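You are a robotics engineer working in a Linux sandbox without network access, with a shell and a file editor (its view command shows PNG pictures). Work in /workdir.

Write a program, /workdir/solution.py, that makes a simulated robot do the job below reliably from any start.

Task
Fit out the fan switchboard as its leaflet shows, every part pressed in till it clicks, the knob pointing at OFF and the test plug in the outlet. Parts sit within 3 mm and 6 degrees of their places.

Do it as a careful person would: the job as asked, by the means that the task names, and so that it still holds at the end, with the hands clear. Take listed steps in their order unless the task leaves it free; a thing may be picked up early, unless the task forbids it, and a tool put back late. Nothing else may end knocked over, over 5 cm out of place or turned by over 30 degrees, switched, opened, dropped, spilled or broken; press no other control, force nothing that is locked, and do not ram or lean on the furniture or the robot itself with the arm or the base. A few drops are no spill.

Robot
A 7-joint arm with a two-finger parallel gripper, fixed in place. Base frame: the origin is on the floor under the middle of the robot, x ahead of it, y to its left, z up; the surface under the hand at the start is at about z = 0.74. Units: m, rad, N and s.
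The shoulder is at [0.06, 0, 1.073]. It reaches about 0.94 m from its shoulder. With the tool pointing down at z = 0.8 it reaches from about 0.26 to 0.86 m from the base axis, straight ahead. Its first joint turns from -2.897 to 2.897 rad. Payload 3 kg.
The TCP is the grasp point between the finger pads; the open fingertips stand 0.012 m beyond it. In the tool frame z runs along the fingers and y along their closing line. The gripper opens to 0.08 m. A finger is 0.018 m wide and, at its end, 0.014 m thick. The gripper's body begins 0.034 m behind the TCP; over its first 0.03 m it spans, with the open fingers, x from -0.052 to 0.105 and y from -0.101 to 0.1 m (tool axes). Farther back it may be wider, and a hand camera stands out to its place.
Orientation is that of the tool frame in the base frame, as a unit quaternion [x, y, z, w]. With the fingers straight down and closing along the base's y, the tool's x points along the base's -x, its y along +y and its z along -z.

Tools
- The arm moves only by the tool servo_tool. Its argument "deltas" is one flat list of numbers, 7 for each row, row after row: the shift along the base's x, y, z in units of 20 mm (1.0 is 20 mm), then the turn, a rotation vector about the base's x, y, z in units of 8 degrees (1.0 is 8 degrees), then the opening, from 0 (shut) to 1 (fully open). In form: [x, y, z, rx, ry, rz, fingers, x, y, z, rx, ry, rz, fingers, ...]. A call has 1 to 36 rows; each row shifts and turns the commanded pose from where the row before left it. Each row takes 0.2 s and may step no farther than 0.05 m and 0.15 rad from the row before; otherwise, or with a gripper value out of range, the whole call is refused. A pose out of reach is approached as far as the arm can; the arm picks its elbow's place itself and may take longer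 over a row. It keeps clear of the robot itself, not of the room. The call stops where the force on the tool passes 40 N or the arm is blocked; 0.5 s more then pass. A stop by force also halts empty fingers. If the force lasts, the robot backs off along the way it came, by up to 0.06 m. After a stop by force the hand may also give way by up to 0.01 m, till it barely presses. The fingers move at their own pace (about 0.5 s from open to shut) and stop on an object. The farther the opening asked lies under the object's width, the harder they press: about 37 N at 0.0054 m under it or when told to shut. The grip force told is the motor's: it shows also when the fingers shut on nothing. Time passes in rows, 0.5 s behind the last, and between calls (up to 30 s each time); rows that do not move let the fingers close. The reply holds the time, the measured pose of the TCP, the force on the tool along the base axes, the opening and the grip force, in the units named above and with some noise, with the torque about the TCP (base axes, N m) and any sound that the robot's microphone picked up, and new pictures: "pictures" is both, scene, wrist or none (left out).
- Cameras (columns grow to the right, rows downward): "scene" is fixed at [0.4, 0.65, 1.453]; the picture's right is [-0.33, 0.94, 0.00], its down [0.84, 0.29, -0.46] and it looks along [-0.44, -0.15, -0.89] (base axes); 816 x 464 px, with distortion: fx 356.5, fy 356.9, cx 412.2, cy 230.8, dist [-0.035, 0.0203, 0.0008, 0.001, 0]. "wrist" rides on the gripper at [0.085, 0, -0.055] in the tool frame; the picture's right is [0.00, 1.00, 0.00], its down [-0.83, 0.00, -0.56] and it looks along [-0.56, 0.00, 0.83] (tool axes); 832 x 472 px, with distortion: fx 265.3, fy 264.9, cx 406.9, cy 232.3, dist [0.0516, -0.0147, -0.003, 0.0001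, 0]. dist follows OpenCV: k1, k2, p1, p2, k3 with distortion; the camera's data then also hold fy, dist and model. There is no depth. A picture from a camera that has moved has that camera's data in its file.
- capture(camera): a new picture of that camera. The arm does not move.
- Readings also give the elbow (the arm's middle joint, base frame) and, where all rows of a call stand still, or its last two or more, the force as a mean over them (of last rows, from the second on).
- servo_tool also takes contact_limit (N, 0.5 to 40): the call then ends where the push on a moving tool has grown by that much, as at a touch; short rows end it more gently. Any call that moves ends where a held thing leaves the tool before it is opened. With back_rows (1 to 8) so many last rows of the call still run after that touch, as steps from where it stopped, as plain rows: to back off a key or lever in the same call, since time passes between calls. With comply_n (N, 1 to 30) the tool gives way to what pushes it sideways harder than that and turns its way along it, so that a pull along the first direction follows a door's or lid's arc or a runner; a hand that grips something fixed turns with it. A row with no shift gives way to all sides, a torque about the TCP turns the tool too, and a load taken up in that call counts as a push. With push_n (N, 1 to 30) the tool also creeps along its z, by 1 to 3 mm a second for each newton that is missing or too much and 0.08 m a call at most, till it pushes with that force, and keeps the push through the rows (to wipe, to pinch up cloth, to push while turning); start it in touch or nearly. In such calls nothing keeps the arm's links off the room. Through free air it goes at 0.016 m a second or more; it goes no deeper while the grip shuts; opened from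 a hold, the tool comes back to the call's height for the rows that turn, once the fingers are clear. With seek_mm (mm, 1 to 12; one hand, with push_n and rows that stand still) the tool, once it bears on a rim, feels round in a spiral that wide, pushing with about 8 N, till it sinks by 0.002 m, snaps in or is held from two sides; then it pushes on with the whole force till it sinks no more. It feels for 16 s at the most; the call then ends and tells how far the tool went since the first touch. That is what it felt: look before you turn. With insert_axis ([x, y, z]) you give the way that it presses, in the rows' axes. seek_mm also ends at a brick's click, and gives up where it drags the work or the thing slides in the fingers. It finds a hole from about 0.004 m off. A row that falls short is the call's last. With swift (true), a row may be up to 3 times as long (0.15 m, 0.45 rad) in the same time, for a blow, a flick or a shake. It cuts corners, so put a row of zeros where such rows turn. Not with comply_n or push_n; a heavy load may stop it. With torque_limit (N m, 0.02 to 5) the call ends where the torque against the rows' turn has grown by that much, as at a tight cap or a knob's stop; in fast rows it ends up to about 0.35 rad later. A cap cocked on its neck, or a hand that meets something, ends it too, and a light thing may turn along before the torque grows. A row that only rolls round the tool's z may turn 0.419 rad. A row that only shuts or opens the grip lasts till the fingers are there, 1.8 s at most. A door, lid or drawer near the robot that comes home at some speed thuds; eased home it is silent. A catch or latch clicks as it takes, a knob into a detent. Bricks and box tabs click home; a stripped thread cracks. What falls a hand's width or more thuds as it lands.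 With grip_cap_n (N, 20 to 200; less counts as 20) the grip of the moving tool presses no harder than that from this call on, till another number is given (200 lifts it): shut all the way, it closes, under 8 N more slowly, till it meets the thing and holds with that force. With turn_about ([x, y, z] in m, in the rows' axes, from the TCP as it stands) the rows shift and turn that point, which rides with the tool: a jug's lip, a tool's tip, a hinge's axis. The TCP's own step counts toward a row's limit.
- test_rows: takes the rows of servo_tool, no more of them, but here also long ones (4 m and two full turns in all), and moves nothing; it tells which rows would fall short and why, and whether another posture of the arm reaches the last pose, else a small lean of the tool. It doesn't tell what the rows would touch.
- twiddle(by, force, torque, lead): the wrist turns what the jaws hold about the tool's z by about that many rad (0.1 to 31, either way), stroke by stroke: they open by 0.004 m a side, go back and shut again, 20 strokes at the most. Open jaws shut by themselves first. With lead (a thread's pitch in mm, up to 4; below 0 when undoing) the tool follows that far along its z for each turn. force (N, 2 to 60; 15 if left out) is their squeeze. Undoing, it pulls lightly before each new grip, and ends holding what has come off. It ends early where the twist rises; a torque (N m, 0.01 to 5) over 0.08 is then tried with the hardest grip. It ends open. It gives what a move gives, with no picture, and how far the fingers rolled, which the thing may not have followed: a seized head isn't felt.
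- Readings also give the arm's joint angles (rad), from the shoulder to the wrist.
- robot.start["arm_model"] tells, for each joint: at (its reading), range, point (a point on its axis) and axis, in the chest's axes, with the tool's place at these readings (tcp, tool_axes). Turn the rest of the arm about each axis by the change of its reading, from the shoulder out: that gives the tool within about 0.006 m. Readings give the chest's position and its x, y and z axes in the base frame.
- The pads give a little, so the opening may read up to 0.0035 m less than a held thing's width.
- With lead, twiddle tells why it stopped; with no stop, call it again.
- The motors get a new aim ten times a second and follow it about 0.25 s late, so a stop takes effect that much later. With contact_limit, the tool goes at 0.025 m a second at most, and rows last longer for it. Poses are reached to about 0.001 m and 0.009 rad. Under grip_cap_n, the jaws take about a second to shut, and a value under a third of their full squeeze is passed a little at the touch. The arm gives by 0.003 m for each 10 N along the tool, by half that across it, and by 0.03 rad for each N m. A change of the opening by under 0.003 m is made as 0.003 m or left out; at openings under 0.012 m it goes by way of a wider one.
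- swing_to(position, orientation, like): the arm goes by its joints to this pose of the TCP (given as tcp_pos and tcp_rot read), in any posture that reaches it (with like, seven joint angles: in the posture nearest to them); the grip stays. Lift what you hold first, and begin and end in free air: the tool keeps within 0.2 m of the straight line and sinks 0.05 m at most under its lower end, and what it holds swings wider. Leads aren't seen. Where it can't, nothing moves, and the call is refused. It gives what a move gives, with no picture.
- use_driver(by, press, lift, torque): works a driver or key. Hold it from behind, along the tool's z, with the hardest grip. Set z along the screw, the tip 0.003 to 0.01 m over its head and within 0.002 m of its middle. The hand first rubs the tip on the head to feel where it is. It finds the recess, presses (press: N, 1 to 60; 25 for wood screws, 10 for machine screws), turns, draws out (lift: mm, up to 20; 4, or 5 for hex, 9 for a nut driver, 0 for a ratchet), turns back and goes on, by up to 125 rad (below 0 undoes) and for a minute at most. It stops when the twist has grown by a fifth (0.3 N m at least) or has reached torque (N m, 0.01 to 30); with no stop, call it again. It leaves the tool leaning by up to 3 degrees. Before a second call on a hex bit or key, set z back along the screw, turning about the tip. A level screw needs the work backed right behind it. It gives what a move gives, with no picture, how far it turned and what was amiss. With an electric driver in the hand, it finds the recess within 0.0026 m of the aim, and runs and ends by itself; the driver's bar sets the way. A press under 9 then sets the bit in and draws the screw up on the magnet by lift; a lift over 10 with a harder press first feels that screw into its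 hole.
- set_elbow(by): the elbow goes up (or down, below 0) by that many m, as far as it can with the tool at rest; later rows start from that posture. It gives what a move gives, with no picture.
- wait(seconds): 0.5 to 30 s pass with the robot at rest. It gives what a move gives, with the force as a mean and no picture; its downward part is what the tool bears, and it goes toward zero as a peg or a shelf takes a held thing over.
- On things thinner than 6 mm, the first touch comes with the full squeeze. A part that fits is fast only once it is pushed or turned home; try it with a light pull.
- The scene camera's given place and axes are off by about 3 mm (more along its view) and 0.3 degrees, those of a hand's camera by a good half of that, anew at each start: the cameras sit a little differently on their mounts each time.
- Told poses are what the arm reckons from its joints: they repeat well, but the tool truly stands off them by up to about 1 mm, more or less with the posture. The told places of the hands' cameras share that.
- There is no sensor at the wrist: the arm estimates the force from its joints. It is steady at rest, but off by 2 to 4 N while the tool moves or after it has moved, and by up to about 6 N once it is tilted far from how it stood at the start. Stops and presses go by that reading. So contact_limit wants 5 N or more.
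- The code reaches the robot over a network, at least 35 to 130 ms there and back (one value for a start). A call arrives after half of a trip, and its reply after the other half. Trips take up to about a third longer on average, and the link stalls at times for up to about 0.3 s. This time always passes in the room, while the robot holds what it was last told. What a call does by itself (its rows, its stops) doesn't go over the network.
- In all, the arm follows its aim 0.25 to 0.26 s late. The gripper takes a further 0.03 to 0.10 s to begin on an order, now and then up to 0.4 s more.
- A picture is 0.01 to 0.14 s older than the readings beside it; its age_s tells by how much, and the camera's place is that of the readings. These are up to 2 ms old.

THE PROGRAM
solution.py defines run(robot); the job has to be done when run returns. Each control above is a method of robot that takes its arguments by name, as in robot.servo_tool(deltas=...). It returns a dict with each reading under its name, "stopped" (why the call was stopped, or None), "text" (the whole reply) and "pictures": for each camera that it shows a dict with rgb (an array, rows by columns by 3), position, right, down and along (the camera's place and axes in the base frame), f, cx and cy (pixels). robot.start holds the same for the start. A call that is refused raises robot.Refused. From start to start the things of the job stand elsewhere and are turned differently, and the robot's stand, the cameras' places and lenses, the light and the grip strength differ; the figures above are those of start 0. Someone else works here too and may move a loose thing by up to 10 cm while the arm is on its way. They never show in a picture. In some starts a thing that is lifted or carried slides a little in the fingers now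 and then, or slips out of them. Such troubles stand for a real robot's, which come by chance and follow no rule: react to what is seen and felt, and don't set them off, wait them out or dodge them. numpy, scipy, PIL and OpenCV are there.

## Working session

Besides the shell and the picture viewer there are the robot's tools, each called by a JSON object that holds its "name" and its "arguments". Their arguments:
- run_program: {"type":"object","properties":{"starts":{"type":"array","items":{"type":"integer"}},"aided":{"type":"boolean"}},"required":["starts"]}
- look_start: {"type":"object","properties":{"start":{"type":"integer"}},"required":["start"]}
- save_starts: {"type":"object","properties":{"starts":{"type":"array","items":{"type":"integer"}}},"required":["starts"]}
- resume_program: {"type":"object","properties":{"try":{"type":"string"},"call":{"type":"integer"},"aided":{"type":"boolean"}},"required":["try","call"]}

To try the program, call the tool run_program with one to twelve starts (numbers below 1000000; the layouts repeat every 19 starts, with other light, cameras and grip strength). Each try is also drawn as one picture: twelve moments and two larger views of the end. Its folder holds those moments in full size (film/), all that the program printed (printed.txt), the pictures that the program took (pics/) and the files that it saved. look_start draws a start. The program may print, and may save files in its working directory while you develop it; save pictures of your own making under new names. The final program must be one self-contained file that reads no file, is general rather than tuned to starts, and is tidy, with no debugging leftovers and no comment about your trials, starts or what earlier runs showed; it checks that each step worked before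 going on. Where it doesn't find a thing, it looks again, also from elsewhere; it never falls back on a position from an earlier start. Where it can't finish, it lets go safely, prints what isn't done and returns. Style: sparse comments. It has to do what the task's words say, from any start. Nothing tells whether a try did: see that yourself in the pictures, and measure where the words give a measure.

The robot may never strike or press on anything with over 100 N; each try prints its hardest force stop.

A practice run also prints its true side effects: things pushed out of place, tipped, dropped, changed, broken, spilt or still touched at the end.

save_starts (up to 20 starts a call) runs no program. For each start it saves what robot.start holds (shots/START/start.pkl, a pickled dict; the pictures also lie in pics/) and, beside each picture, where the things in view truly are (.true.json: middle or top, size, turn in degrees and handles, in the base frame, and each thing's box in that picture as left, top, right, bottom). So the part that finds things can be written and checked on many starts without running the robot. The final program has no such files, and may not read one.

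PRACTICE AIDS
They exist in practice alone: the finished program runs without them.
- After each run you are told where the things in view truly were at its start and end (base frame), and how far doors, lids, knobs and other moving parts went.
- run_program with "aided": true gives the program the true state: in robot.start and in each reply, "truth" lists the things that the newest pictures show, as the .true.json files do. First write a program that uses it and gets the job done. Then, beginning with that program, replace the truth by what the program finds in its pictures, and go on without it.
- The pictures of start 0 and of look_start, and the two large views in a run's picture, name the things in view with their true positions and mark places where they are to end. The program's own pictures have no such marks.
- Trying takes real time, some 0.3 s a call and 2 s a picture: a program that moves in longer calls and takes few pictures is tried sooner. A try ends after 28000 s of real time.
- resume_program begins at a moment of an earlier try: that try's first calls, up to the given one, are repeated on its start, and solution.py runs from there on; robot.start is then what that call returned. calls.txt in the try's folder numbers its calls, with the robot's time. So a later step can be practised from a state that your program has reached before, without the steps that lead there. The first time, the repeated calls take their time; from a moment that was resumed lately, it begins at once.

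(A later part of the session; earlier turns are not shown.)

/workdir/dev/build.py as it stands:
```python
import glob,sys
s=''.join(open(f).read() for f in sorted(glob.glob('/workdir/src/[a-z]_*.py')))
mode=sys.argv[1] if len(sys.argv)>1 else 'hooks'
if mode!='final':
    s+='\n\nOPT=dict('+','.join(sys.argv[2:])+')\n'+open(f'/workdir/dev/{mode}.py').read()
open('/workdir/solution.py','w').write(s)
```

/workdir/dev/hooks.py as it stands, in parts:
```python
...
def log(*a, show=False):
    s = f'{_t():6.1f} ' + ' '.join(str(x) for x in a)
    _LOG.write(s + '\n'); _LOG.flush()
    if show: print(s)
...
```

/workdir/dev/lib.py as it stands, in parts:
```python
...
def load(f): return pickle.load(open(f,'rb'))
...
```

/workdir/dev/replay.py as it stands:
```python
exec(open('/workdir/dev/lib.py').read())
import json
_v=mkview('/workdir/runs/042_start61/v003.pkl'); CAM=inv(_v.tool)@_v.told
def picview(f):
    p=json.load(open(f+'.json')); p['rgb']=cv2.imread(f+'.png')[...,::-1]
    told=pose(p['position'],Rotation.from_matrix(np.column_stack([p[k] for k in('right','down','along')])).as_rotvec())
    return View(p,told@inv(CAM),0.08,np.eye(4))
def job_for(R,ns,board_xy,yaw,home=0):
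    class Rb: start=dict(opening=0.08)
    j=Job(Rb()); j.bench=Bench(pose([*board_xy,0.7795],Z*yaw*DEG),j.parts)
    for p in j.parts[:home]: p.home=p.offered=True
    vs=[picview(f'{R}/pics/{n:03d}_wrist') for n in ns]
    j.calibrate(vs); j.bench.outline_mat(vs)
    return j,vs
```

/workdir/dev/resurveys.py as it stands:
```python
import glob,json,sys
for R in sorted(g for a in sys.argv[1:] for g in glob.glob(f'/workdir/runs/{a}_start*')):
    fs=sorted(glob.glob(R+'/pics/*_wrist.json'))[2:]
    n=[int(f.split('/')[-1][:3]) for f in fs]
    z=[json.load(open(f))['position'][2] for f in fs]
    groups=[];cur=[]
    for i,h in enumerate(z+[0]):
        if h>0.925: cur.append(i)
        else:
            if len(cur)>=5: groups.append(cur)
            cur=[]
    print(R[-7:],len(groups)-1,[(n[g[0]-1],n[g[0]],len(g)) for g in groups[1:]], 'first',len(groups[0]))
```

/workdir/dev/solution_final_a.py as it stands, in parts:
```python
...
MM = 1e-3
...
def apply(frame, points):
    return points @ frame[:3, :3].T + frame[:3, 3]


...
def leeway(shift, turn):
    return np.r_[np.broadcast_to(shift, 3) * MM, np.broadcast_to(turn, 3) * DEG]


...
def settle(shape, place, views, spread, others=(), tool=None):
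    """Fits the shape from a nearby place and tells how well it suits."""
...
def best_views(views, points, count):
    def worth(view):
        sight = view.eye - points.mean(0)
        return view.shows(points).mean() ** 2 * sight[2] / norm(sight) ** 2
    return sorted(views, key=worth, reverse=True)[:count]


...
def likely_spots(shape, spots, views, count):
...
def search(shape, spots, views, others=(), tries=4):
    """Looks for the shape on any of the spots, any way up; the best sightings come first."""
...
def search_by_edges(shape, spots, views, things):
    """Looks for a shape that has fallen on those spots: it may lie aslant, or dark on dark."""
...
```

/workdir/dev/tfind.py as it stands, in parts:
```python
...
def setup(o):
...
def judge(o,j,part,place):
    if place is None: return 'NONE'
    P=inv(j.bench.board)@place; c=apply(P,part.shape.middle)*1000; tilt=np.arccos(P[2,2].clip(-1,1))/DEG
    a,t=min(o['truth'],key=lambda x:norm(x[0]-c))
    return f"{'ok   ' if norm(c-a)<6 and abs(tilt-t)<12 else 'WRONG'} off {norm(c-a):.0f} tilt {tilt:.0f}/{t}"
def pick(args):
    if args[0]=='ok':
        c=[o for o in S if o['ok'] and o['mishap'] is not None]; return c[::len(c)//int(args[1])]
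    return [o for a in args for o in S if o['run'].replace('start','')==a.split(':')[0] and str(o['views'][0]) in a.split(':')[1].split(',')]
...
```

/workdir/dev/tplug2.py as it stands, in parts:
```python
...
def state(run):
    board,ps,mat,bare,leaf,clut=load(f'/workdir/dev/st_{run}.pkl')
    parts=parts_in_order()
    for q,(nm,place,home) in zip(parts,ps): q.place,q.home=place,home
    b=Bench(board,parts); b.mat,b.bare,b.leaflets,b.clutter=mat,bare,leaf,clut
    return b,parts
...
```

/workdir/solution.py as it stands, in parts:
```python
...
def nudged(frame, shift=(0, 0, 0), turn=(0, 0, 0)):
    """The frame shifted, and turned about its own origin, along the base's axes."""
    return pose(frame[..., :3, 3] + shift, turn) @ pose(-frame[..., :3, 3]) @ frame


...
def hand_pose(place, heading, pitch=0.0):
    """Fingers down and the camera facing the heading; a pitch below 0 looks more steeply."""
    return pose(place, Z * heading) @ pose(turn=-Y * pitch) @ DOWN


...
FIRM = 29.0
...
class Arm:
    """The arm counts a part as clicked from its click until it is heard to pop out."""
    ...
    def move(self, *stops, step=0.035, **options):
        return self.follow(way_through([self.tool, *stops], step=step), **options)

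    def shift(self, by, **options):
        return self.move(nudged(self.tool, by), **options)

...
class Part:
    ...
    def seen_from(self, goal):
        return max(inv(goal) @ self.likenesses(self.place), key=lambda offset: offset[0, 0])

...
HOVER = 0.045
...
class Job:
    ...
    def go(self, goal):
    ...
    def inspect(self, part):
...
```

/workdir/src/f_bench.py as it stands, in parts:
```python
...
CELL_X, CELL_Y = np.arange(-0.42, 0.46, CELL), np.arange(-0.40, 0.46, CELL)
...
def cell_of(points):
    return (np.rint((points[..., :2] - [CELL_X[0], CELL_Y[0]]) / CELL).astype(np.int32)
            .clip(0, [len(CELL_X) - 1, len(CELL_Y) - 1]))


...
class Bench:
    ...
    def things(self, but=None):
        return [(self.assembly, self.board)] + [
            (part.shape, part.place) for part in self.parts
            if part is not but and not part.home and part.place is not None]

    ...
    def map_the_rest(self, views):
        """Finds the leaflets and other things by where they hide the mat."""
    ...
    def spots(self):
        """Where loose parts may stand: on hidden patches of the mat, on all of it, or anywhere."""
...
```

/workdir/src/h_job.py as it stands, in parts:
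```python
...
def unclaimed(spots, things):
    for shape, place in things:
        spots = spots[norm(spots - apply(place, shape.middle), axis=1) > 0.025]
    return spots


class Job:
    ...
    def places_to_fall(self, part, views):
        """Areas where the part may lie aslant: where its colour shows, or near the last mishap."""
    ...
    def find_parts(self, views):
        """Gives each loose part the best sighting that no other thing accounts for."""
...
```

```bash
cd /workdir && cat > dev/t119.py <<'E'
__name__='x'
exec(open('/workdir/dev/tfind.py').read())
o=pick(['031_119:72'])[0]
j,part,vs=setup(o); b=j.bench
true=apply(b.board,np.array(o['truth'][0][0])*MM)
print('true in bench',apply(inv(b.frame),true)*1000,'mishap',apply(inv(b.frame),j.mishap)*1000)
part.place=None
before=b.spots()[0]
b.map_the_rest(vs)
c=cell_of(apply(inv(b.frame),true)); print('leaflet height there',b.leaflets[c[0],c[1]],'foot',CELL_Y[(b.leaflets[c[0]]>0).argmax()])
after=b.spots()[0]
for nm,s in(('before',before),('after',after)):
    s=unclaimed(s,b.things(part)[1:])
    print(nm,len(s),'near true',(norm(s[:,:2]-true[:2],axis=1)<0.012).sum())
    for k in range(4): print('   ',(norm(likely_spots(part.shape,s,vs,6)[:,:2]-true[:2],axis=1)*1000).round())
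for area in filter(len,j.places_to_fall(part,vs)):
    r=search_by_edges(part.shape,area,vs,b.things(part)); x=max(r,key=lambda x:x.merit)
    print(len(area),f'min dist {norm(area[:,:2]-true[:2],axis=1).min()*1000:.0f}',f'best {x.merit:.2f} e{x.edges:.2f}',(apply(inv(b.frame)@x.place,part.shape.middle)*1000).round(),flush=True)
E
OMP_NUM_THREADS=1 python3 dev/t119.py
```

```text
true in bench [-157.77   90.3    14.69] mishap [-121.1   23.   127.8]
leaflet height there 0.0 foot 0.23800000000000054
before 4617 near true 31
    [445.   4. 256. 407. 321. 166.]
    [  7. 164. 248. 405. 329. 285.]
    [412. 290. 243.   4. 286. 337.]
    [  4. 266. 407. 162. 340. 231.]
after 3299 near true 31
    [  1. 293. 253. 373. 318. 240.]
    [449. 294.  11. 163. 250.  77.]
    [453.   4. 256. 317. 162. 237.]
    [450. 291. 244.   6. 399. 168.]
112 min dist 1 best 1.19 e0.75 [-158.   91.   14.]
112 min dist 280 best 0.86 e0.51 [ 97. -37.  13.]
112 min dist 260 best 0.64 e0.41 [-385.  220.   12.]
112 min dist 151 best 0.55 e0.34 [-156.  252.   18.]
737 min dist 2 best 1.19 e0.76 [-158.   91.   14.]
9671 min dist 58 best 0.97 e0.33 [-2. -5. 36.]
112 min dist 442 best 0.93 e0.33 [ 175. -230.   16.]
112 min dist 443 best 1.09 e0.30 [246. 247.  29.]
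1945 min dist 2 best 1.10 e0.66 [-158.   91.   14.]
```

```bash
cd /workdir && cat > dev/t119b.py <<'E'
__name__='x'
exec(open('/workdir/dev/tfind.py').read())
CHANCE=np.random.default_rng(int(sys.argv[1]))
o=pick(['031_119:72'])[0]
for k in range(8):
    j,part,vs=setup(o); b=j.bench; got=[]
    j.find_fallen=lambda p,v,m: got.append(m)
    j.find_parts(vs)
    if part.place is None: print('none'); continue
    s=settle(part.shape,part.place,best_views(vs,apply(part.place,part.shape.corners),4),leeway(1,1),b.things(part))
    mid=apply(inv(b.frame)@part.place,part.shape.middle); c=cell_of(mid)
    print(judge(o,j,part,part.place),'merit',np.round(got,2),f'edges {s.edges:.2f}',(mid*1000).round(),'leaflet',round(b.leaflets[c[0],c[1]],3),flush=True)
E
(OMP_NUM_THREADS=1 timeout 500 python3 dev/t119b.py 1 > v/p1.txt 2>&1 &  OMP_NUM_THREADS=1 timeout 500 python3 dev/t119b.py 2 > v/p2.txt 2>&1; wait); cat v/p1.txt v/p2.txt
```

```text
WRONG off 437 tilt 86/180 merit [1.35] edges 0.53 [245. 260.  22.] leaflet 0.09
ok    off 1 tilt 179/180 merit [1.19] edges 0.75 [-158.   91.   14.] leaflet 0.0
WRONG off 436 tilt 95/180 merit [1.33] edges 0.52 [245. 257.  21.] leaflet 0.086
ok    off 1 tilt 179/180 merit [1.18] edges 0.76 [-158.   91.   14.] leaflet 0.0
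WRONG off 438 tilt 88/180 merit [1.38] edges 0.54 [245. 261.  22.] leaflet 0.09
WRONG off 438 tilt 99/180 merit [1.4] edges 0.55 [245. 262.  22.] leaflet 0.094
ok    off 1 tilt 179/180 merit [1.19] edges 0.75 [-158.   91.   14.] leaflet 0.0
ok    off 1 tilt 179/180 merit [1.19] edges 0.75 [-158.   91.   14.] leaflet 0.0
ok    off 1 tilt 179/180 merit [1.19] edges 0.75 [-158.   91.   14.] leaflet 0.0
ok    off 1 tilt 179/180 merit [1.21] edges 0.75 [-158.   91.   14.] leaflet 0.0
WRONG off 434 tilt 96/180 merit [1.31] edges 0.52 [245. 252.  22.] leaflet 0.074
ok    off 1 tilt 179/180 merit [1.2] edges 0.76 [-158.   91.   14.] leaflet 0.0
WRONG off 436 tilt 95/180 merit [1.34] edges 0.52 [245. 256.  22.] leaflet 0.082
ok    off 1 tilt 179/180 merit [1.19] edges 0.75 [-158.   91.   14.] leaflet 0.0
WRONG off 433 tilt 92/180 merit [1.22] edges 0.48 [245. 249.  21.] leaflet 0.066
WRONG off 430 tilt 93/180 merit [1.21] edges 0.49 [245. 242.  23.] leaflet 0.054
```

```bash
cd /workdir && awk 'length>100' src/*.py; python3 dev/build.py final && python3 -m py_compile solution.py && cp solution.py dev/solution_final_b.py && rm -rf dev/src_045 && cp -r src dev/src_045 && diff dev/solution_final_a.py solution.py
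```

```text
1147c1147
<         patches = mat & ~self.bare & (distance_to(self.bare) < 0.03)
---
>         patches = mat & ~self.bare & (distance_to(self.bare) < 0.03) & (self.leaflets < 0.02)
1418,1419c1418,1419
<         for spots in (patches, anywhere):
<             for spot in likely_spots(part.shape, spots, views, 2):
---
>         for spots, count in ((patches, 4), (anywhere, 2)):
>             for spot in likely_spots(part.shape, spots, views, count):
1457a1458
>             self.bench.map_the_rest(views)
```

{"name": "run_program", "arguments": {"starts": [151,170,138,139,140,141,142,143,144,145,146,147]}}

```text
start 151: the program ran to its end; ended at 380 s after 175 calls; force stops 0; side effects: none; picture: runs/045_start151/film.png
truly, at the start (base frame, m): black fuse module middle [0.302, 0.341, 0.758], turned 109.0 degrees; red lamp module middle [0.376, 0.373, 0.755], turned -152.0 degrees; white switch module middle [0.136, 0.585, 0.756], turned 75.0 degrees; grey regulator module middle [0.244, 0.422, 0.759], turned -145.0 degrees; white switch module middle [0.5, 0.504, 0.756], turned 21.0 degrees; white outlet module middle [0.093, 0.663, 0.754], turned -78.0 degrees; cover frame middle [0.387, 0.734, 0.745], turned -45.0 degrees; speed knob middle [0.268, 0.734, 0.749], turned 177.0 degrees; orange test plug middle [0.41, 0.445, 0.761], turned 89.0 degrees; red t-shirt middle [0.545, 0.321, 0.757], its own corners (two of the hem, then the upper outer ends) [[0.654, 0.347, 0.757], [0.51, 0.408, 0.753], [0.383, 0.234, 0.761], [0.479, 0.201, 0.784]], the middle of its top edge [0.54, 0.26, 0.741], 36% lying open; orange t-shirt middle [0.737, 0.053, 0.756], its own corners (two of the hem, then the upper outer ends) [[0.831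, -0.007, 0.742], [0.759, 0.034, 0.749], [0.684, -0.005, 0.741], [0.758, 0.028, 0.741]], the middle of its top edge [0.656, 0.217, 0.753], 34% lying open
truly, at the end (base frame, m): black fuse module middle [0.227, 0.643, 0.781], turned 135.0 degrees; red lamp module middle [0.243, 0.627, 0.778], turned -45.0 degrees; white switch module middle [0.259, 0.611, 0.778], turned 135.0 degrees; grey regulator module middle [0.283, 0.587, 0.782], turned -45.0 degrees; white switch module middle [0.307, 0.563, 0.778], turned 135.0 degrees; white outlet module middle [0.331, 0.539, 0.777], turned -45.0 degrees; cover frame middle [0.283, 0.587, 0.785], turned -45.0 degrees; speed knob middle [0.283, 0.587, 0.8], turned -46.0 degrees; orange test plug middle [0.331, 0.54, 0.796], turned -45.0 degrees; red t-shirt middle [0.545, 0.321, 0.757], its own corners (two of the hem, then the upper outer ends) [[0.654, 0.347, 0.757], [0.51, 0.408, 0.753], [0.383, 0.234, 0.761], [0.479, 0.201, 0.784]], the middle of its top edge [0.54, 0.26, 0.741], 36% lying open; switchboard leaflet middle [0.531, 0.84, 0.873], turned -47.0 degrees; yellow scrap tray middle [0.007, 0.764, 0.752], turned -45.0 degrees
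All parts have clicked home.

start 170: the program ran to its end; ended at 657 s after 303 calls; force stops 0; side effects: none; picture: runs/045_start170/film.png
truly, at the start (base frame, m): black fuse module middle [0.302, 0.341, 0.758], turned 109.0 degrees; red lamp module middle [0.376, 0.373, 0.755], turned -152.0 degrees; white switch module middle [0.136, 0.585, 0.756], turned 75.0 degrees; grey regulator module middle [0.244, 0.422, 0.759], turned -145.0 degrees; white switch module middle [0.5, 0.504, 0.756], turned 21.0 degrees; white outlet module middle [0.093, 0.663, 0.754], turned -78.0 degrees; cover frame middle [0.387, 0.734, 0.745], turned -45.0 degrees; speed knob middle [0.268, 0.734, 0.749], turned 177.0 degrees; orange test plug middle [0.41, 0.445, 0.761], turned 89.0 degrees; red t-shirt middle [0.545, 0.321, 0.757], its own corners (two of the hem, then the upper outer ends) [[0.654, 0.347, 0.757], [0.51, 0.408, 0.753], [0.383, 0.234, 0.761], [0.479, 0.201, 0.784]], the middle of its top edge [0.54, 0.26, 0.741], 36% lying open
truly, at the end (base frame, m): black fuse module middle [0.227, 0.643, 0.78], turned 135.0 degrees; red lamp module middle [0.243, 0.627, 0.777], turned -45.0 degrees; white switch module middle [0.259, 0.611, 0.778], turned 135.0 degrees; grey regulator module middle [0.283, 0.587, 0.782], turned -45.0 degrees; white switch module middle [0.307, 0.563, 0.778], turned 135.0 degrees; white outlet module middle [0.331, 0.539, 0.777], turned -45.0 degrees; cover frame middle [0.283, 0.587, 0.785], turned -45.0 degrees; speed knob middle [0.283, 0.587, 0.8], turned -46.0 degrees; orange test plug middle [0.331, 0.54, 0.796], turned -45.0 degrees; red t-shirt middle [0.545, 0.321, 0.757], its own corners (two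 of the hem, then the upper outer ends) [[0.654, 0.347, 0.757], [0.51, 0.408, 0.753], [0.383, 0.234, 0.761], [0.479, 0.201, 0.784]], the middle of its top edge [0.54, 0.26, 0.741], 36% lying open; switchboard leaflet middle [0.531, 0.84, 0.873], turned -47.0 degrees; yellow scrap tray middle [0.007, 0.764, 0.752], turned -45.0 degrees
All parts have clicked home.

start 138: the program ran to its end; ended at 759 s after 314 calls; force stops 1, the hardest at 40 N; side effects: none; picture: runs/045_start138/film.png
truly, at the start (base frame, m): black fuse module middle [0.53, 0.095, 0.758], turned -22.0 degrees; red lamp module middle [0.529, 0.325, 0.755], turned -2.0 degrees; white switch module middle [0.495, 0.177, 0.756], turned 127.0 degrees; grey regulator module middle [0.628, -0.012, 0.759], turned 82.0 degrees; white switch module middle [0.481, 0.351, 0.756], turned 158.0 degrees; white outlet module middle [0.726, 0.373, 0.754], turned -47.0 degrees; cover frame middle [0.764, 0.183, 0.745], turned -88.0 degrees; speed knob middle [0.481, 0.258, 0.749], turned 68.0 degrees; orange test plug middle [0.786, 0.013, 0.762], turned 165.0 degrees; yellow scrap tray middle [0.545, 0.485, 0.752], turned -90.0 degrees; white grille middle [0.535, 0.66, 0.822], turned -90.0 degrees; red spinner nut middle [0.535, 0.66, 0.815], turned -90.0 degrees
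truly, at the end (base frame, m): black fuse module middle [0.615, 0.244, 0.78], turned 90.0 degrees; red lamp module middle [0.615, 0.221, 0.777], turned 90.0 degrees; white switch module middle [0.615, 0.199, 0.778], turned 90.0 degrees; grey regulator module middle [0.615, 0.165, 0.782], turned -90.0 degrees; white switch module middle [0.615, 0.131, 0.778], turned 90.0 degrees; white outlet module middle [0.615, 0.098, 0.777], turned -90.0 degrees; cover frame middle [0.615, 0.165, 0.785], turned -90.0 degrees; speed knob middle [0.615, 0.165, 0.8], turned -89.0 degrees; orange test plug middle [0.616, 0.097, 0.796], turned -90.0 degrees; switchboard leaflet middle [0.943, 0.159, 0.873], turned -93.0 degrees; red t-shirt middle [0.612, -0.208, 0.757], its own corners (two of the hem, then the upper outer ends) [[0.708, -0.267, 0.757], [0.649, -0.122, 0.753], [0.437, -0.155, 0.761], [0.481, -0.247, 0.784]], the middle of its top edge [0.565, -0.248, 0.741], 36% lying open; yellow scrap tray middle [0.545, 0.485, 0.752], turned -90.0 degrees
All parts have clicked home.

start 139: the program ran to its end; ended at 550 s after 247 calls; force stops 3, the hardest at 40 N; side effects: none; picture: runs/045_start139/film.png
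truly, at the start (base frame, m): black fuse module middle [0.163, 0.317, 0.758], turned 137.0 degrees; red lamp module middle [0.485, 0.499, 0.755], turned 81.0 degrees; white switch module middle [0.228, 0.297, 0.756], turned -5.0 degrees; grey regulator module middle [0.282, 0.25, 0.759], turned -175.0 degrees; white switch module middle [0.142, 0.404, 0.756], turned 57.0 degrees; white outlet module middle [0.042, 0.5, 0.754], turned 125.0 degrees; cover frame middle [0.347, 0.597, 0.745], turned -34.0 degrees; speed knob middle [0.19, 0.673, 0.749], turned -73.0 degrees; orange test plug middle [0.396, 0.375, 0.761], turned 143.0 degrees; red t-shirt middle [0.509, 0.215, 0.757], its own corners (two of the hem, then the upper outer ends) [[0.619, 0.241, 0.757], [0.474, 0.302, 0.753], [0.348, 0.128, 0.761], [0.444, 0.095, 0.784]], the middle of its top edge [0.504, 0.154, 0.741], 36% lying open; switchboard leaflet middle [0.48, 0.75, 0.873], turned -46.0 degrees
truly, at the end (base frame, m): black fuse module middle [0.192, 0.537, 0.781], turned 135.0 degrees; red lamp module middle [0.208, 0.521, 0.778], turned 135.0 degrees; white switch module middle [0.224, 0.505, 0.78], turned -45.0 degrees; grey regulator module middle [0.248, 0.481, 0.782], turned -45.0 degrees; white switch module middle [0.271, 0.457, 0.779], turned 135.0 degrees; white outlet module middle [0.295, 0.433, 0.777], turned -45.0 degrees; cover frame middle [0.248, 0.481, 0.785], turned -45.0 degrees; speed knob middle [0.248, 0.481, 0.8], turned -47.0 degrees; orange test plug middle [0.296, 0.434, 0.796], turned -45.0 degrees; red t-shirt middle [0.509, 0.215, 0.757], its own corners (two of the hem, then the upper outer ends) [[0.619, 0.241, 0.757], [0.474, 0.302, 0.753], [0.348, 0.128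, 0.761], [0.444, 0.095, 0.784]], the middle of its top edge [0.504, 0.154, 0.741], 36% lying open; switchboard leaflet middle [0.48, 0.75, 0.873], turned -46.0 degrees; yellow scrap tray middle [-0.028, 0.658, 0.752], turned -45.0 degrees
All parts have clicked home.

start 140: the program ran to its end; ended at 433 s after 197 calls; force stops 1, the hardest at 40 N; side effects: none; picture: runs/045_start140/film.png
truly, at the start (base frame, m): black fuse module middle [0.479, 0.341, 0.758], turned -164.0 degrees; red lamp module middle [0.275, 0.381, 0.755], turned 43.0 degrees; white switch module middle [0.344, 0.353, 0.756], turned -53.0 degrees; grey regulator module middle [0.439, 0.23, 0.759], turned -103.0 degrees; white switch module middle [0.39, 0.289, 0.756], turned -25.0 degrees; white outlet module middle [0.198, 0.477, 0.754], turned -118.0 degrees; cover frame middle [0.412, 0.654, 0.745], turned -50.0 degrees; speed knob middle [0.278, 0.629, 0.749], turned -135.0 degrees; orange test plug middle [0.589, 0.513, 0.763], turned 104.0 degrees
truly, at the end (base frame, m): black fuse module middle [0.333, 0.537, 0.78], turned 136.0 degrees; red lamp module middle [0.349, 0.521, 0.779], turned 135.0 degrees; white switch module middle [0.365, 0.505, 0.778], turned -45.0 degrees; grey regulator module middle [0.389, 0.481, 0.782], turned -45.0 degrees; white switch module middle [0.413, 0.457, 0.778], turned -45.0 degrees; white outlet module middle [0.437, 0.433, 0.777], turned -45.0 degrees; cover frame middle [0.389, 0.481, 0.785], turned 135.0 degrees; speed knob middle [0.389, 0.481, 0.8], turned -45.0 degrees; orange test plug middle [0.437, 0.434, 0.796], turned -45.0 degrees; switchboard leaflet middle [0.603, 0.733, 0.873], turned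 -41.0 degrees; red t-shirt middle [0.651, 0.215, 0.757], its own corners (two of the hem, then the upper outer ends) [[0.76, 0.241, 0.757], [0.616, 0.302, 0.753], [0.489, 0.128, 0.761], [0.585, 0.095, 0.784]], the middle of its top edge [0.646, 0.154, 0.741], 36% lying open; yellow scrap tray middle [0.113, 0.658, 0.752], turned -45.0 degrees
All parts have clicked home.

start 141: the program ran to its end; ended at 390 s after 189 calls; force stops 0; side effects: none; picture: runs/045_start141/film.png
truly, at the start (base frame, m): black fuse module middle [0.426, 0.271, 0.758], turned 26.0 degrees; red lamp module middle [0.419, 0.122, 0.755], turned 81.0 degrees; white switch module middle [0.394, 0.191, 0.756], turned 128.0 degrees; grey regulator module middle [0.598, 0.051, 0.759], turned -114.0 degrees; white switch module middle [0.393, 0.434, 0.756], turned -61.0 degrees; white outlet module middle [0.446, 0.361, 0.754], turned 112.0 degrees; cover frame middle [0.712, 0.307, 0.745], turned -97.0 degrees; speed knob middle [0.529, 0.41, 0.749], turned 84.0 degrees; orange test plug middle [0.724, 0.1, 0.763], turned 59.0 degrees; yellow scrap tray middle [0.495, 0.535, 0.752], turned -90.0 degrees; white grille middle [0.485, 0.71, 0.822], turned -90.0 degrees; red spinner nut middle [0.485, 0.71, 0.815], turned -90.0 degrees; cracked impeller middle [0.67, 0.543, 0.756], turned -90.0 degrees
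truly, at the end (base frame, m): black fuse module middle [0.565, 0.294, 0.78], turned 90.0 degrees; red lamp module middle [0.565, 0.271, 0.777], turned 90.0 degrees; white switch module middle [0.565, 0.181, 0.778], turned 90.0 degrees; grey regulator module middle [0.565, 0.215, 0.782], turned -90.0 degrees; white switch module middle [0.565, 0.249, 0.778], turned -90.0 degrees; white outlet module middle [0.565, 0.147, 0.777], turned -90.0 degrees; cover frame middle [0.565, 0.215, 0.785], turned -90.0 degrees; speed knob middle [0.565, 0.215, 0.8], turned -90.0 degrees; orange test plug middle [0.566, 0.148, 0.796], turned -90.0 degrees; red t-shirt middle [0.562, -0.158, 0.757], its own corners (two of the hem, then the upper outer ends) [[0.658, -0.217, 0.757], [0.599, -0.072, 0.753], [0.387, -0.105, 0.761], [0.431, -0.197, 0.784]], the middle of its top edge [0.515, -0.198, 0.741], 36% lying open; switchboard leaflet middle [0.911, 0.223, 0.873], turned -87.0 degrees; yellow scrap tray middle [0.495, 0.535, 0.752], turned -90.0 degrees
All parts have clicked home.

start 142: the program ran to its end; ended at 398 s after 184 calls; force stops 1, the hardest at 40 N; side effects: none; picture: runs/045_start142/film.png
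truly, at the start (base frame, m): black fuse module middle [0.215, 0.359, 0.758], turned 98.0 degrees; red lamp module middle [0.19, 0.439, 0.755], turned -136.0 degrees; white switch module middle [0.27, 0.404, 0.756], turned 28.0 degrees; grey regulator module middle [0.339, 0.299, 0.759], turned 156.0 degrees; white switch module middle [0.057, 0.495, 0.756], turned 14.0 degrees; white outlet module middle [0.209, 0.625, 0.754], turned -145.0 degrees; cover frame middle [0.381, 0.599, 0.745], turned -49.0 degrees; speed knob middle [0.156, 0.49, 0.749], turned -174.0 degrees; orange test plug middle [0.491, 0.376, 0.761], turned -108.0 degrees; red t-shirt middle [0.58, 0.215, 0.757], its own corners (two of the hem, then the upper outer ends) [[0.689, 0.241, 0.757], [0.545, 0.302, 0.753], [0.418, 0.128, 0.761], [0.515, 0.095, 0.784]], the middle of its top edge [0.575, 0.154, 0.741], 36% lying open
truly, at the end (base frame, m): black fuse module middle [0.263, 0.537, 0.78], turned 135.0 degrees; red lamp module middle [0.279, 0.52, 0.778], turned -45.0 degrees; white switch module middle [0.295, 0.505, 0.778], turned 135.0 degrees; grey regulator module middle [0.318, 0.481, 0.782], turned -45.0 degrees; white switch module middle [0.342, 0.457, 0.779], turned -45.0 degrees; white outlet module middle [0.366, 0.433, 0.777], turned -45.0 degrees; cover frame middle [0.318, 0.481, 0.785], turned 135.0 degrees; speed knob middle [0.318, 0.481, 0.8], turned -45.0 degrees; orange test plug middle [0.367, 0.434, 0.796], turned -45.0 degrees; switchboard leaflet middle [0.508, 0.736, 0.873], turned -46.0 degrees; red t-shirt middle [0.58, 0.215, 0.757], its own corners (two of the hem, then the upper outer ends) [[0.689, 0.241, 0.757], [0.545, 0.302, 0.753], [0.418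, 0.128, 0.761], [0.515, 0.095, 0.784]], the middle of its top edge [0.575, 0.154, 0.741], 36% lying open; yellow scrap tray middle [0.043, 0.658, 0.752], turned -45.0 degrees
All parts have clicked home.

start 143: the program ran to its end; ended at 379 s after 172 calls; force stops 0; side effects: none; picture: runs/045_start143/film.png
truly, at the start (base frame, m): black fuse module middle [0.032, 0.71, 0.758], turned -3.0 degrees; red lamp module middle [0.449, 0.396, 0.755], turned -114.0 degrees; white switch module middle [0.379, 0.441, 0.756], turned -84.0 degrees; grey regulator module middle [0.414, 0.624, 0.759], turned -169.0 degrees; white switch module middle [0.352, 0.393, 0.756], turned -103.0 degrees; white outlet module middle [0.26, 0.433, 0.754], turned -179.0 degrees; cover frame middle [0.194, 0.698, 0.745], turned -4.0 degrees; speed knob middle [0.023, 0.506, 0.749], turned -148.0 degrees; orange test plug middle [0.357, 0.74, 0.762], turned -167.0 degrees; yellow scrap tray middle [-0.085, 0.495, 0.752], turned 0.0 degrees
truly, at the end (base frame, m): black fuse module middle [0.156, 0.565, 0.78], turned 0.0 degrees; red lamp module middle [0.179, 0.565, 0.778], turned 0.0 degrees; white switch module middle [0.269, 0.565, 0.778], turned 0.0 degrees; grey regulator module middle [0.235, 0.565, 0.782], turned 0.0 degrees; white switch module middle [0.201, 0.565, 0.778], turned 0.0 degrees; white outlet module middle [0.302, 0.565, 0.777], turned 0.0 degrees; cover frame middle [0.235, 0.565, 0.785], turned -180.0 degrees; speed knob middle [0.235, 0.565, 0.8], turned 0.0 degrees; orange test plug middle [0.302, 0.566, 0.796], turned 0.0 degrees; switchboard leaflet middle [0.188, 0.918, 0.873], turned -4.0 degrees; yellow scrap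 tray middle [-0.085, 0.495, 0.752], turned 0.0 degrees
All parts have clicked home.

start 144: the program ran to its end; ended at 344 s after 167 calls; force stops 0; side effects: none; picture: runs/045_start144/film.png
truly, at the start (base frame, m): black fuse module middle [0.557, -0.013, 0.759], turned 176.0 degrees; red lamp module middle [0.308, 0.052, 0.755], turned -164.0 degrees; white switch module middle [0.374, -0.017, 0.756], turned -96.0 degrees; grey regulator module middle [0.33, 0.174, 0.759], turned -44.0 degrees; white switch module middle [0.34, 0.281, 0.756], turned -33.0 degrees; white outlet module middle [0.342, 0.355, 0.754], turned -178.0 degrees; cover frame middle [0.617, 0.242, 0.745], turned -96.0 degrees; speed knob middle [0.464, 0.344, 0.749], turned 72.0 degrees; orange test plug middle [0.65, 0.062, 0.761], turned -146.0 degrees; red t-shirt middle [0.462, -0.208, 0.757], its own corners (two of the hem, then the upper outer ends) [[0.558, -0.267, 0.757], [0.499, -0.122, 0.753], [0.287, -0.155, 0.761], [0.331, -0.247, 0.784]], the middle of its top edge [0.415, -0.248, 0.741], 36% lying open
truly, at the end (base frame, m): black fuse module middle [0.465, 0.244, 0.78], turned -90.0 degrees; red lamp module middle [0.465, 0.221, 0.778], turned -90.0 degrees; white switch module middle [0.465, 0.131, 0.778], turned -90.0 degrees; grey regulator module middle [0.465, 0.165, 0.782], turned -90.0 degrees; white switch module middle [0.465, 0.199, 0.778], turned -90.0 degrees; white outlet module middle [0.465, 0.097, 0.777], turned -90.0 degrees; cover frame middle [0.465, 0.165, 0.785], turned -90.0 degrees; speed knob middle [0.465, 0.165, 0.8], turned -87.0 degrees; orange test plug middle [0.466, 0.098, 0.796], turned -90.0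 degrees; red t-shirt middle [0.462, -0.208, 0.757], its own corners (two of the hem, then the upper outer ends) [[0.558, -0.267, 0.757], [0.499, -0.122, 0.753], [0.287, -0.155, 0.761], [0.331, -0.247, 0.784]], the middle of its top edge [0.415, -0.248, 0.741], 36% lying open; switchboard leaflet middle [0.816, 0.219, 0.873], turned -87.0 degrees; yellow scrap tray middle [0.395, 0.485, 0.752], turned -90.0 degrees
All parts have clicked home.

start 145: the program ran to its end; ended at 312 s after 151 calls; force stops 0; side effects: none; picture: runs/045_start145/film.png
truly, at the start (base frame, m): black fuse module middle [0.37, 0.417, 0.758], turned -38.0 degrees; red lamp module middle [0.153, 0.482, 0.755], turned -16.0 degrees; white switch module middle [0.252, 0.381, 0.756], turned 97.0 degrees; grey regulator module middle [0.075, 0.519, 0.759], turned 165.0 degrees; white switch module middle [0.203, 0.419, 0.756], turned -68.0 degrees; white outlet module middle [-0.001, 0.591, 0.754], turned -116.0 degrees; cover frame middle [0.312, 0.715, 0.745], turned 121.0 degrees; speed knob middle [0.084, 0.678, 0.749], turned -141.0 degrees; orange test plug middle [0.439, 0.482, 0.761], turned -118.0 degrees; yellow scrap tray middle [-0.028, 0.728, 0.752], turned -45.0 degrees
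truly, at the end (base frame, m): black fuse module middle [0.192, 0.607, 0.78], turned -45.0 degrees; red lamp module middle [0.208, 0.592, 0.778], turned -45.0 degrees; white switch module middle [0.272, 0.528, 0.778], turned 135.0 degrees; grey regulator module middle [0.248, 0.551, 0.782], turned -45.0 degrees; white switch module middle [0.224, 0.575, 0.778], turned -45.0 degrees; white outlet module middle [0.295, 0.504, 0.777], turned -45.0 degrees; cover frame middle [0.248, 0.551, 0.785], turned 135.0 degrees; speed knob middle [0.248, 0.551, 0.8], turned -45.0 degrees; orange test plug middle [0.296, 0.504, 0.796], turned -45.0 degrees; red t-shirt middle [0.509, 0.285, 0.757], its own corners (two of the hem, then the upper outer ends) [[0.619, 0.312, 0.757], [0.474, 0.373, 0.753], [0.348, 0.199, 0.761], [0.444, 0.166, 0.784]], the middle of its top edge [0.504, 0.224, 0.741], 36% lying open; switchboard leaflet middle [0.492, 0.813, 0.873], turned -42.0 degrees; yellow scrap tray middle [-0.028, 0.728, 0.752], turned -45.0 degrees
All parts have clicked home.

start 146: the program ran to its end; ended at 323 s after 160 calls; force stops 1, the hardest at 40 N; side effects: none; picture: runs/045_start146/film.png
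truly, at the start (base frame, m): black fuse module middle [0.227, 0.343, 0.758], turned -21.0 degrees; red lamp module middle [0.156, 0.348, 0.755], turned 126.0 degrees; white switch module middle [0.111, 0.453, 0.756], turned 167.0 degrees; grey regulator module middle [0.329, 0.318, 0.759], turned -106.0 degrees; white switch module middle [0.031, 0.502, 0.756], turned -43.0 degrees; white outlet module middle [0.181, 0.75, 0.754], turned -153.0 degrees; cover frame middle [0.346, 0.591, 0.745], turned 122.0 degrees; speed knob middle [0.116, 0.706, 0.749], turned -119.0 degrees; orange test plug middle [0.458, 0.436, 0.762], turned -137.0 degrees; switchboard leaflet middle [0.477, 0.745, 0.873], turned -49.0 degrees; red t-shirt middle [0.509, 0.215, 0.757], its own corners (two of the hem, then the upper outer ends) [[0.619, 0.241, 0.757], [0.474, 0.302, 0.753], [0.348, 0.128, 0.761], [0.444, 0.095, 0.784]], the middle of its top edge [0.504, 0.154, 0.741], 36% lying open
truly, at the end (base frame, m): black fuse module middle [0.192, 0.537, 0.78], turned -45.0 degrees; red lamp module middle [0.208, 0.521, 0.779], turned 135.0 degrees; white switch module middle [0.272, 0.457, 0.778], turned 135.0 degrees; grey regulator module middle [0.248, 0.481, 0.781], turned -45.0 degrees; white switch module middle [0.224, 0.505, 0.779], turned -45.0 degrees; white outlet module middle [0.295, 0.433, 0.777], turned -45.0 degrees; cover frame middle [0.247, 0.481, 0.785], turned -45.0 degrees; speed knob middle [0.248, 0.481, 0.8], turned -45.0 degrees; orange test plug middle [0.296, 0.434, 0.796], turned -45.0 degrees; switchboard leaflet middle [0.477, 0.745, 0.873], turned -49.0 degrees; yellow scrap tray middle [-0.028, 0.658, 0.752], turned -45.0 degrees
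All parts have clicked home.

start 147: the program ran to its end; ended at 338 s after 156 calls; force stops 0; side effects: none; picture: runs/045_start147/film.png
truly, at the start (base frame, m): black fuse module middle [0.057, 0.459, 0.758], turned -97.0 degrees; red lamp module middle [0.174, 0.355, 0.755], turned 45.0 degrees; white switch module middle [0.158, 0.427, 0.756], turned 158.0 degrees; grey regulator module middle [0.382, 0.414, 0.759], turned 77.0 degrees; white switch module middle [0.244, 0.344, 0.756], turned 41.0 degrees; white outlet module middle [-0.007, 0.511, 0.754], turned 137.0 degrees; cover frame middle [0.289, 0.692, 0.745], turned -52.0 degrees; speed knob middle [0.102, 0.725, 0.749], turned -5.0 degrees; orange test plug middle [0.433, 0.559, 0.761], turned 50.0 degrees; red t-shirt middle [0.474, 0.25, 0.757], its own corners (two of the hem, then the upper outer ends) [[0.583, 0.277, 0.757], [0.439, 0.338, 0.753], [0.312, 0.164, 0.761], [0.408, 0.13, 0.784]], the middle of its top edge [0.469, 0.189, 0.741], 36% lying open; orange t-shirt middle [0.667, -0.018, 0.756], its own corners (two of the hem, then the upper outer ends) [[0.761, -0.078, 0.742], [0.688, -0.037, 0.749], [0.613, -0.076, 0.741], [0.687, -0.043, 0.741]], the middle of its top edge [0.586, 0.146, 0.753], 34% lying open
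truly, at the end (base frame, m): black fuse module middle [0.157, 0.572, 0.78], turned -45.0 degrees; red lamp module middle [0.173, 0.556, 0.777], turned 135.0 degrees; white switch module middle [0.189, 0.54, 0.778], turned 135.0 degrees; grey regulator module middle [0.212, 0.516, 0.782], turned -45.0 degrees; white switch module middle [0.236, 0.492, 0.778], turned 135.0 degrees; white outlet module middle [0.26, 0.468, 0.777], turned -45.0 degrees; cover frame middle [0.212, 0.516, 0.785], turned -45.0 degrees; speed knob middle [0.212, 0.516, 0.8], turned -45.0 degrees; orange test plug middle [0.261, 0.469, 0.796], turned -45.0 degrees; red t-shirt middle [0.474, 0.25, 0.757], its own corners (two of the hem, then the upper outer ends) [[0.583, 0.277, 0.757], [0.439, 0.338, 0.753], [0.312, 0.164, 0.761], [0.408, 0.13, 0.784]], the middle of its top edge [0.469, 0.189, 0.741], 36% lying open; switchboard leaflet middle [0.465, 0.771, 0.873], turned -46.0 degrees; yellow scrap tray middle [-0.063, 0.693, 0.752], turned -45.0 degrees
All parts have clicked home.
```

```bash
cd /workdir && python3 dev/resurveys.py 045; python3 - <<'E'
import glob,json
R='/workdir/runs/045_start139'
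print(' '.join(f"{f.split('/')[-1][:3]}:{json.load(open(f))['position'][2]:.3f}" for f in sorted(glob.glob(R+'/pics/*_wrist.json'))))
E
grep -h "snap" runs/04[12]_start*/log.txt | grep -c "" ; grep -l "force on the tool passed\|force on the tool re" runs/04[12]_start*/log.txt | head -3;  python3 dev/stops.py 041 042 | cut -c1-220
```

```text
tart138 3 [(130, 139, 7), (213, 216, 7), (253, 258, 7)] first 7
tart139 2 [(32, 38, 7), (212, 220, 7)] first 7
tart140 1 [(33, 38, 7)] first 7
tart141 1 [(32, 37, 7)] first 7
tart142 1 [(49, 54, 7)] first 7
tart143 0 [] first 7
tart144 0 [] first 7
tart145 0 [] first 7
tart146 0 [] first 7
tart147 0 [] first 7
tart151 1 [(142, 146, 7)] first 7
tart170 4 [(80, 84, 14), (136, 140, 10), (193, 201, 7), (253, 261, 7)] first 7
000:1.053 002:1.138 006:1.010 010:0.969 013:0.959 017:0.961 020:0.960 024:0.970 028:0.979 032:0.869 038:1.000 041:0.964 045:0.957 049:0.960 052:0.960 056:0.965 060:0.985 064:0.868 070:0.884 076:0.890 080:0.869 086:0.884 092:0.891 095:0.870 101:0.884 110:0.888 113:0.871 119:0.884 125:0.890 129:0.871 134:0.883 145:0.889 155:0.899 158:0.869 164:0.883 169:0.890 172:0.853 178:0.878 183:0.901 194:0.899 197:0.851 203:0.890 209:0.907 212:0.868 220:0.998 223:0.969 226:0.953 229:0.957 233:0.951 236:0.970 239:0.977 243:0.871 248:0.852 255:0.822 261:0.899 267:0.871 270:0.871 276:0.896 282:0.905
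216
runs/041_start49/log.txt
runs/041_start54/log.txt
runs/041_start55/log.txt
start49 337.9 cover frame/press FORCE(snap); 380.8 test plug/insert slip || cover frame:ease_frame_downx1
start50  || knob:turn_to_offx1
start51 317.0 test plug/take slip; 441.0 test plug/insert slip || cover frame:ease_frame_downx1
start52 75.3 fuse/insert slip || 
start53  || 
start54 172.0 lamp/line_up FORCE(snap)(seek); 237.2 second switch/line_up FORCE(snap)(seek); 269.8 regulator/line_up FORCE || first switch:pressx1 regulator:pressx1 cover frame:ease_frame_downx1
start55 109.3 fuse/line_up FORCE(snap)(seek) || 
start56 110.4 lamp/line_up FORCE(snap)(seek) || 
start57 308.6 cover frame/press FORCE(snap); 411.4 test plug/take slip || 
start58  || cover frame:ease_frame_downx1
start59 174.9 lamp/line_up FORCE(snap)(seek); 264.8 outlet/take contact; 318.6 outlet/take slip; 476.7 outlet/set_down slip; 590.1 outlet/take slip; 765.2 test plug/take slip || 
start60  || 
start61 236.9 regulator/take slip; 448.6 test plug/set_down slip; 607.8 test plug/insert slip; 819.6 test plug/set_down the arm was blocked; t || lamp:pressx2 cover frame:ease_frame_downx1
start62 116.3 lamp/line_up FORCE || 
start63 304.7 cover frame/insert slip || 
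start64  || 
start65 127.1 first switch/line_up FORCE(snap)(seek) || cover frame:ease_frame_downx1
start66 209.0 outlet/insert slip; 379.3 cover frame/take slip; 468.6 cover frame/press FORCE(snap) || cover frame:ease_frame_downx1
start67 152.7 second switch/insert slip; 227.4 second switch/set_down slip; 445.0 cover frame/press FORCE(snap) || 
start68  || 
start69  || 
start70  || lamp:pressx1 cover frame:ease_frame_downx1
start71 82.2 fuse/line_up FORCE(seek); 113.1 lamp/line_up FORCE; 144.1 first switch/line_up FORCE(snap); 156.6 second switch/take slip; 315.3 regulator/line_up FORCE || cover frame:ease_frame_downx1
start72  || 
```

```bash
cd /workdir && sed -n 85,100p runs/045_start139/calls.txt | tr '\n' ';'; echo; awk '$1>=138 && $1<=149' runs/042_start71/log.txt | cut -c1-250; python3 - <<'E'
import re,glob,numpy as np
from collections import defaultdict
D=defaultdict(list)
for R in sorted(glob.glob('/workdir/runs/04[12]_start*')):
    force=False
    for l in open(R+'/log.txt'):
        if ' advance ' in l: force=False
        if 'the force on the tool' in l and 'changed by' not in l: force=True
        m=re.search(r'seen (.*) click \[(.*)\]',l)
        if m and not m[1].endswith(' no'): D[m[1].replace('first ','').replace('second ',''),force].append(float(m[2].split()[2]))
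for k in sorted(D): print(k,len(D[k]),np.round(np.percentile(D[k],[0,50,90,100]),1))
E
python3 - <<'E'
import cv2,numpy as np
R='/workdir/runs/045_start139/pics/'
ims=[]
for k in (92,110,125,209):
    im=cv2.imread(R+f'{k:03d}_wrist.png')[150:400,290:530]
    im=cv2.resize(im,None,fx=1.6,fy=1.6,interpolation=cv2.INTER_CUBIC)
    cv2.putText(im,str(k),(5,22),0,0.8,(0,255,255),2); ims.append(im)
cv2.imwrite('/workdir/v/m139.png',np.hstack(ims))
E
```

```text
85 204.9 s servo_tool;86 205.8 s servo_tool;87 206.5 s servo_tool;88 207.5 s servo_tool;89 208.9 s servo_tool;90 209.9 s servo_tool;91 211.5 s test_rows;92 214.8 s servo_tool;93 215.7 s servo_tool;94 219.8 s servo_tool;95 221.3 s servo_tool;96 222.7 s servo_tool;97 225.8 s servo_tool;98 226.8 s servo_tool;99 228.9 s servo_tool;100 232.4 s servo_tool;
 138.6    #64 n2 {'push_n': 26, 'seek_mm': 3, 'insert_axis': [0, 0, -1]} [-34.9   0.2  25.6 179.7   0.7   2. ] miss [-1.5  0.1  9.5  0.5 -0.9  1.4] F [-0.4, -0.4, 2.4] op 44.1 q [ 0.2 -0.2  0.5 -0.9] ['the tool went since the first touch: [-0.0011, 0
 139.3    #65 n1  [-34.8   0.5  23.9 179.8   0.5   1.7] miss [ 0.1 -0.3 -0.8  0.1 -0.2  0.1] F [0.6, -0.8, 4.8] op 44.1 q [ 0.2 -0.2  0.5 -0.9] 
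 140.1    #66 n1  [-34.9   0.2  21.9 179.8   0.5   1.7] miss [-0.1  0.4 -0.5  0.  -0.   0. ] F [0.2, -1.3, 4.4] op 44.1 q [ 0.2 -0.2  0.5 -0.9] 
 140.8    #67 n1  [-35.    0.2  20.5 179.8   0.5   1.7] miss [-0.  -0.1 -1.1  0.  -0.   0. ] F [-0.6, -1.5, 7.7] op 44.1 q [ 0.1 -0.2  0.5 -0.9] 
 141.6    #68 n1  [-34.9   0.3  19.5 179.8   0.5   1.7] miss [ 0.1 -0.1 -1.5  0.  -0.   0. ] F [-0.9, -3.5, 10.6] op 44.1 q [ 0.1 -0.2  0.5 -0.9] 
 142.4    #69 n1  [-35.    0.3  18.6 179.9   0.5   1.8] miss [-0.1  0.  -1.6  0.1  0.1  0. ] F [-1.4, -5.9, 14.9] op 44.1 q [ 0.1 -0.2  0.5 -0.9] 
 143.2    #70 n1  [-35.    0.3  18.2 179.9   0.3   1.8] miss [ 0.   0.  -2.1 -0.   0.   0.1] F [-1.9, -7.6, 18.6] op 44.1 q [ 0.1 -0.2  0.5 -0.9] 
 144.1    #71 n1  [ -34.9    0.3   15.2 -179.9   -0.4   -1.8] miss [ 0.1 -0.   0.5  0.1 -0.  -0. ] F [-1.0, -1.1, 1.4] op 44.1 q [ 0.1 -0.2  0.5 -0.9] ['heard: snap', 'stopped in row 1: the force on the tool passed its limit at ']
 145.0    #72 n1  [ -34.9    0.3   15.2 -179.9   -0.4   -1.8] miss [ 0.  0.  0.  0. -0.  0.] F [-0.3, -1.0, 1.4] op 49.3 q [ 0.1 -0.2  0.5 -0.9] 
 146.4    #73 n4  [ -34.6   -0.4   59.9 -179.9   -0.4   -1.8] miss [ 0.2  0.6  0.3  0.  -0.   0. ] F [-0.2, 0.7, -1.3] op 49.3 q [ 0.2 -0.2  0.6 -0.9] 
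 146.4 inspect first switch (call 73)
 147.4    #74 n2 {'pictures': 'wrist'} [ -34.8   -0.1   59.8 -179.9   -0.4   -1.8] miss [-0.2 -0.2  0.1  0.  -0.   0. ] F [0.2, 1.1, -1.9] op 49.3 q [ 0.2 -0.2  0.6 -0.9] 
 147.4   view 17
 147.4   track [-35.6   0.1 -16.1  -2.    3.3   1.5] moved [-1.9  0.1  1.9 -2.   3.3  1.5] e0.84 c0.89 m0.00
 147.4  seen first switch click [-1.9  0.1  1.9 -2.   3.3  1.5]
 147.4 advance second switch (call 74)
 147.4 take second switch (call 74)
 147.4  plan second switch  grip [   0.    0.  -33.   -0.   -0. -180.] gap 58 rest None 0.1s
('cover frame', False) 20 [0.3 0.8 1.1 1.1]
('cover frame', True) 4 [0.1 0.3 0.7 0.8]
('fuse', False) 22 [-1.6  0.2  0.4  1.2]
('fuse', True) 2 [0.2 0.8 1.2 1.3]
('knob', False) 25 [0.1 0.6 1.  1.4]
('lamp', False) 19 [-0.2  0.4  0.9  1.1]
('lamp', True) 5 [0.5 1.2 1.6 1.6]
('outlet', False) 24 [0.1 0.8 1.4 1.5]
('regulator', False) 23 [-0.3  0.4  0.8  0.9]
('regulator', True) 1 [-0. -0. -0. -0.]
('switch', False) 45 [-0.2  0.4  1.1  1.4]
('switch', True) 3 [0.4 0.4 1.6 1.9]
('test plug', False) 24 [-0.6 -0.1  0.3  0.5]
```

View /workdir/v/m139.png

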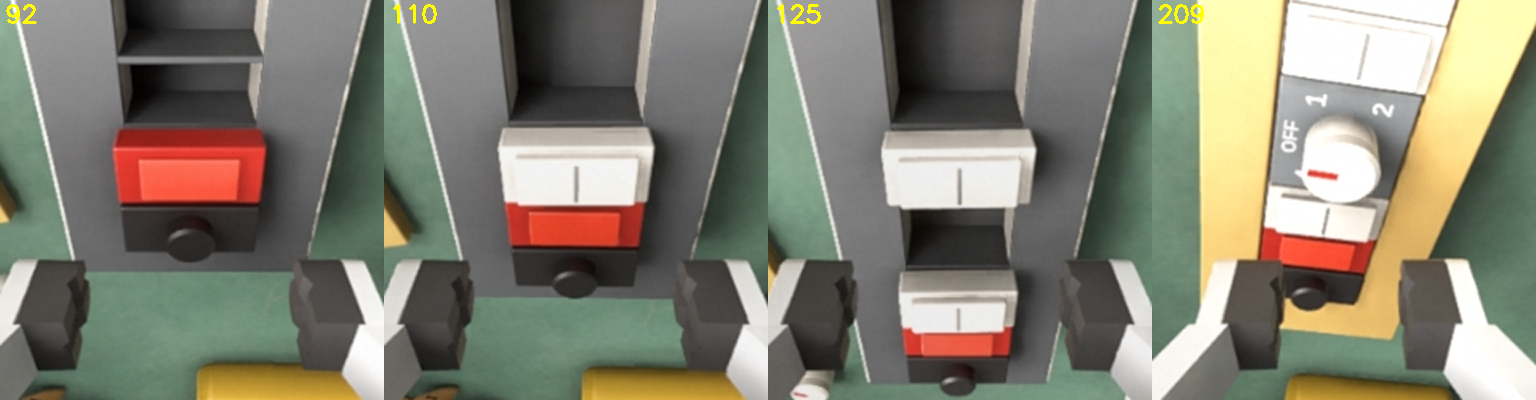

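```bash
cd /workdir && cat >> dev/hooks.py <<'E'
if OPT.get('REPRESS'):
    _ins3 = Job.insert; _fl = Arm.follow; _hard = []
    def _f3(self, way, **o):
        r = _fl(self, way, **o)
        if 'passed its limit' in self.state['text']: _hard.append(1)
        return r
    Arm.follow = _f3
    def _tz(self, part):
        seat = self.bench.seat(part)[:3, 3]
        ts = [t for t in self.arm.state.get('truth') or [] if 'module' in t['name']]
        return min(ts, key=lambda t: norm(np.array(t['centre'])[:2] - seat[:2]))['centre'][2]
    def _i3(self, part):
        _hard.clear(); _ins3(self, part)
        if not self.arm.clicked: return
        z0 = _tz(self, part); r0 = part.seen_from(self.bench.seat(part))[2, 3] * 1000; hard = len(_hard)
        if hard or r0 > 0.9:
            x, y, z, gap = part.press_points[0]
            touch = self.bench.seat(part) @ hand_pose((x, y, z + 0.012), np.pi)
            self.arm.gap = gap; self.go(nudged(touch, Z * (part.stroke + 0.012)))
            self.arm.move(touch, contact_limit=8)
            for _ in range(8):
                if self.arm.push > FIRM or not self.arm.shift(-Z * 2.5 * MM): break
            self.arm.shift(Z * HOVER); self.arm.gap = 0.07; self.inspect(part)
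            log('REPRESS', part.name, 'force stops', hard, 'true z', z0, '->', _tz(self, part), f'seen {r0:.1f} -> {part.seen_from(self.bench.seat(part))[2, 3] * 1000:.1f}', show=True)
    Job.insert = _i3
E
python3 dev/build.py hooks REPRESS=1 UPTO=4
```

```text
(no output)
```

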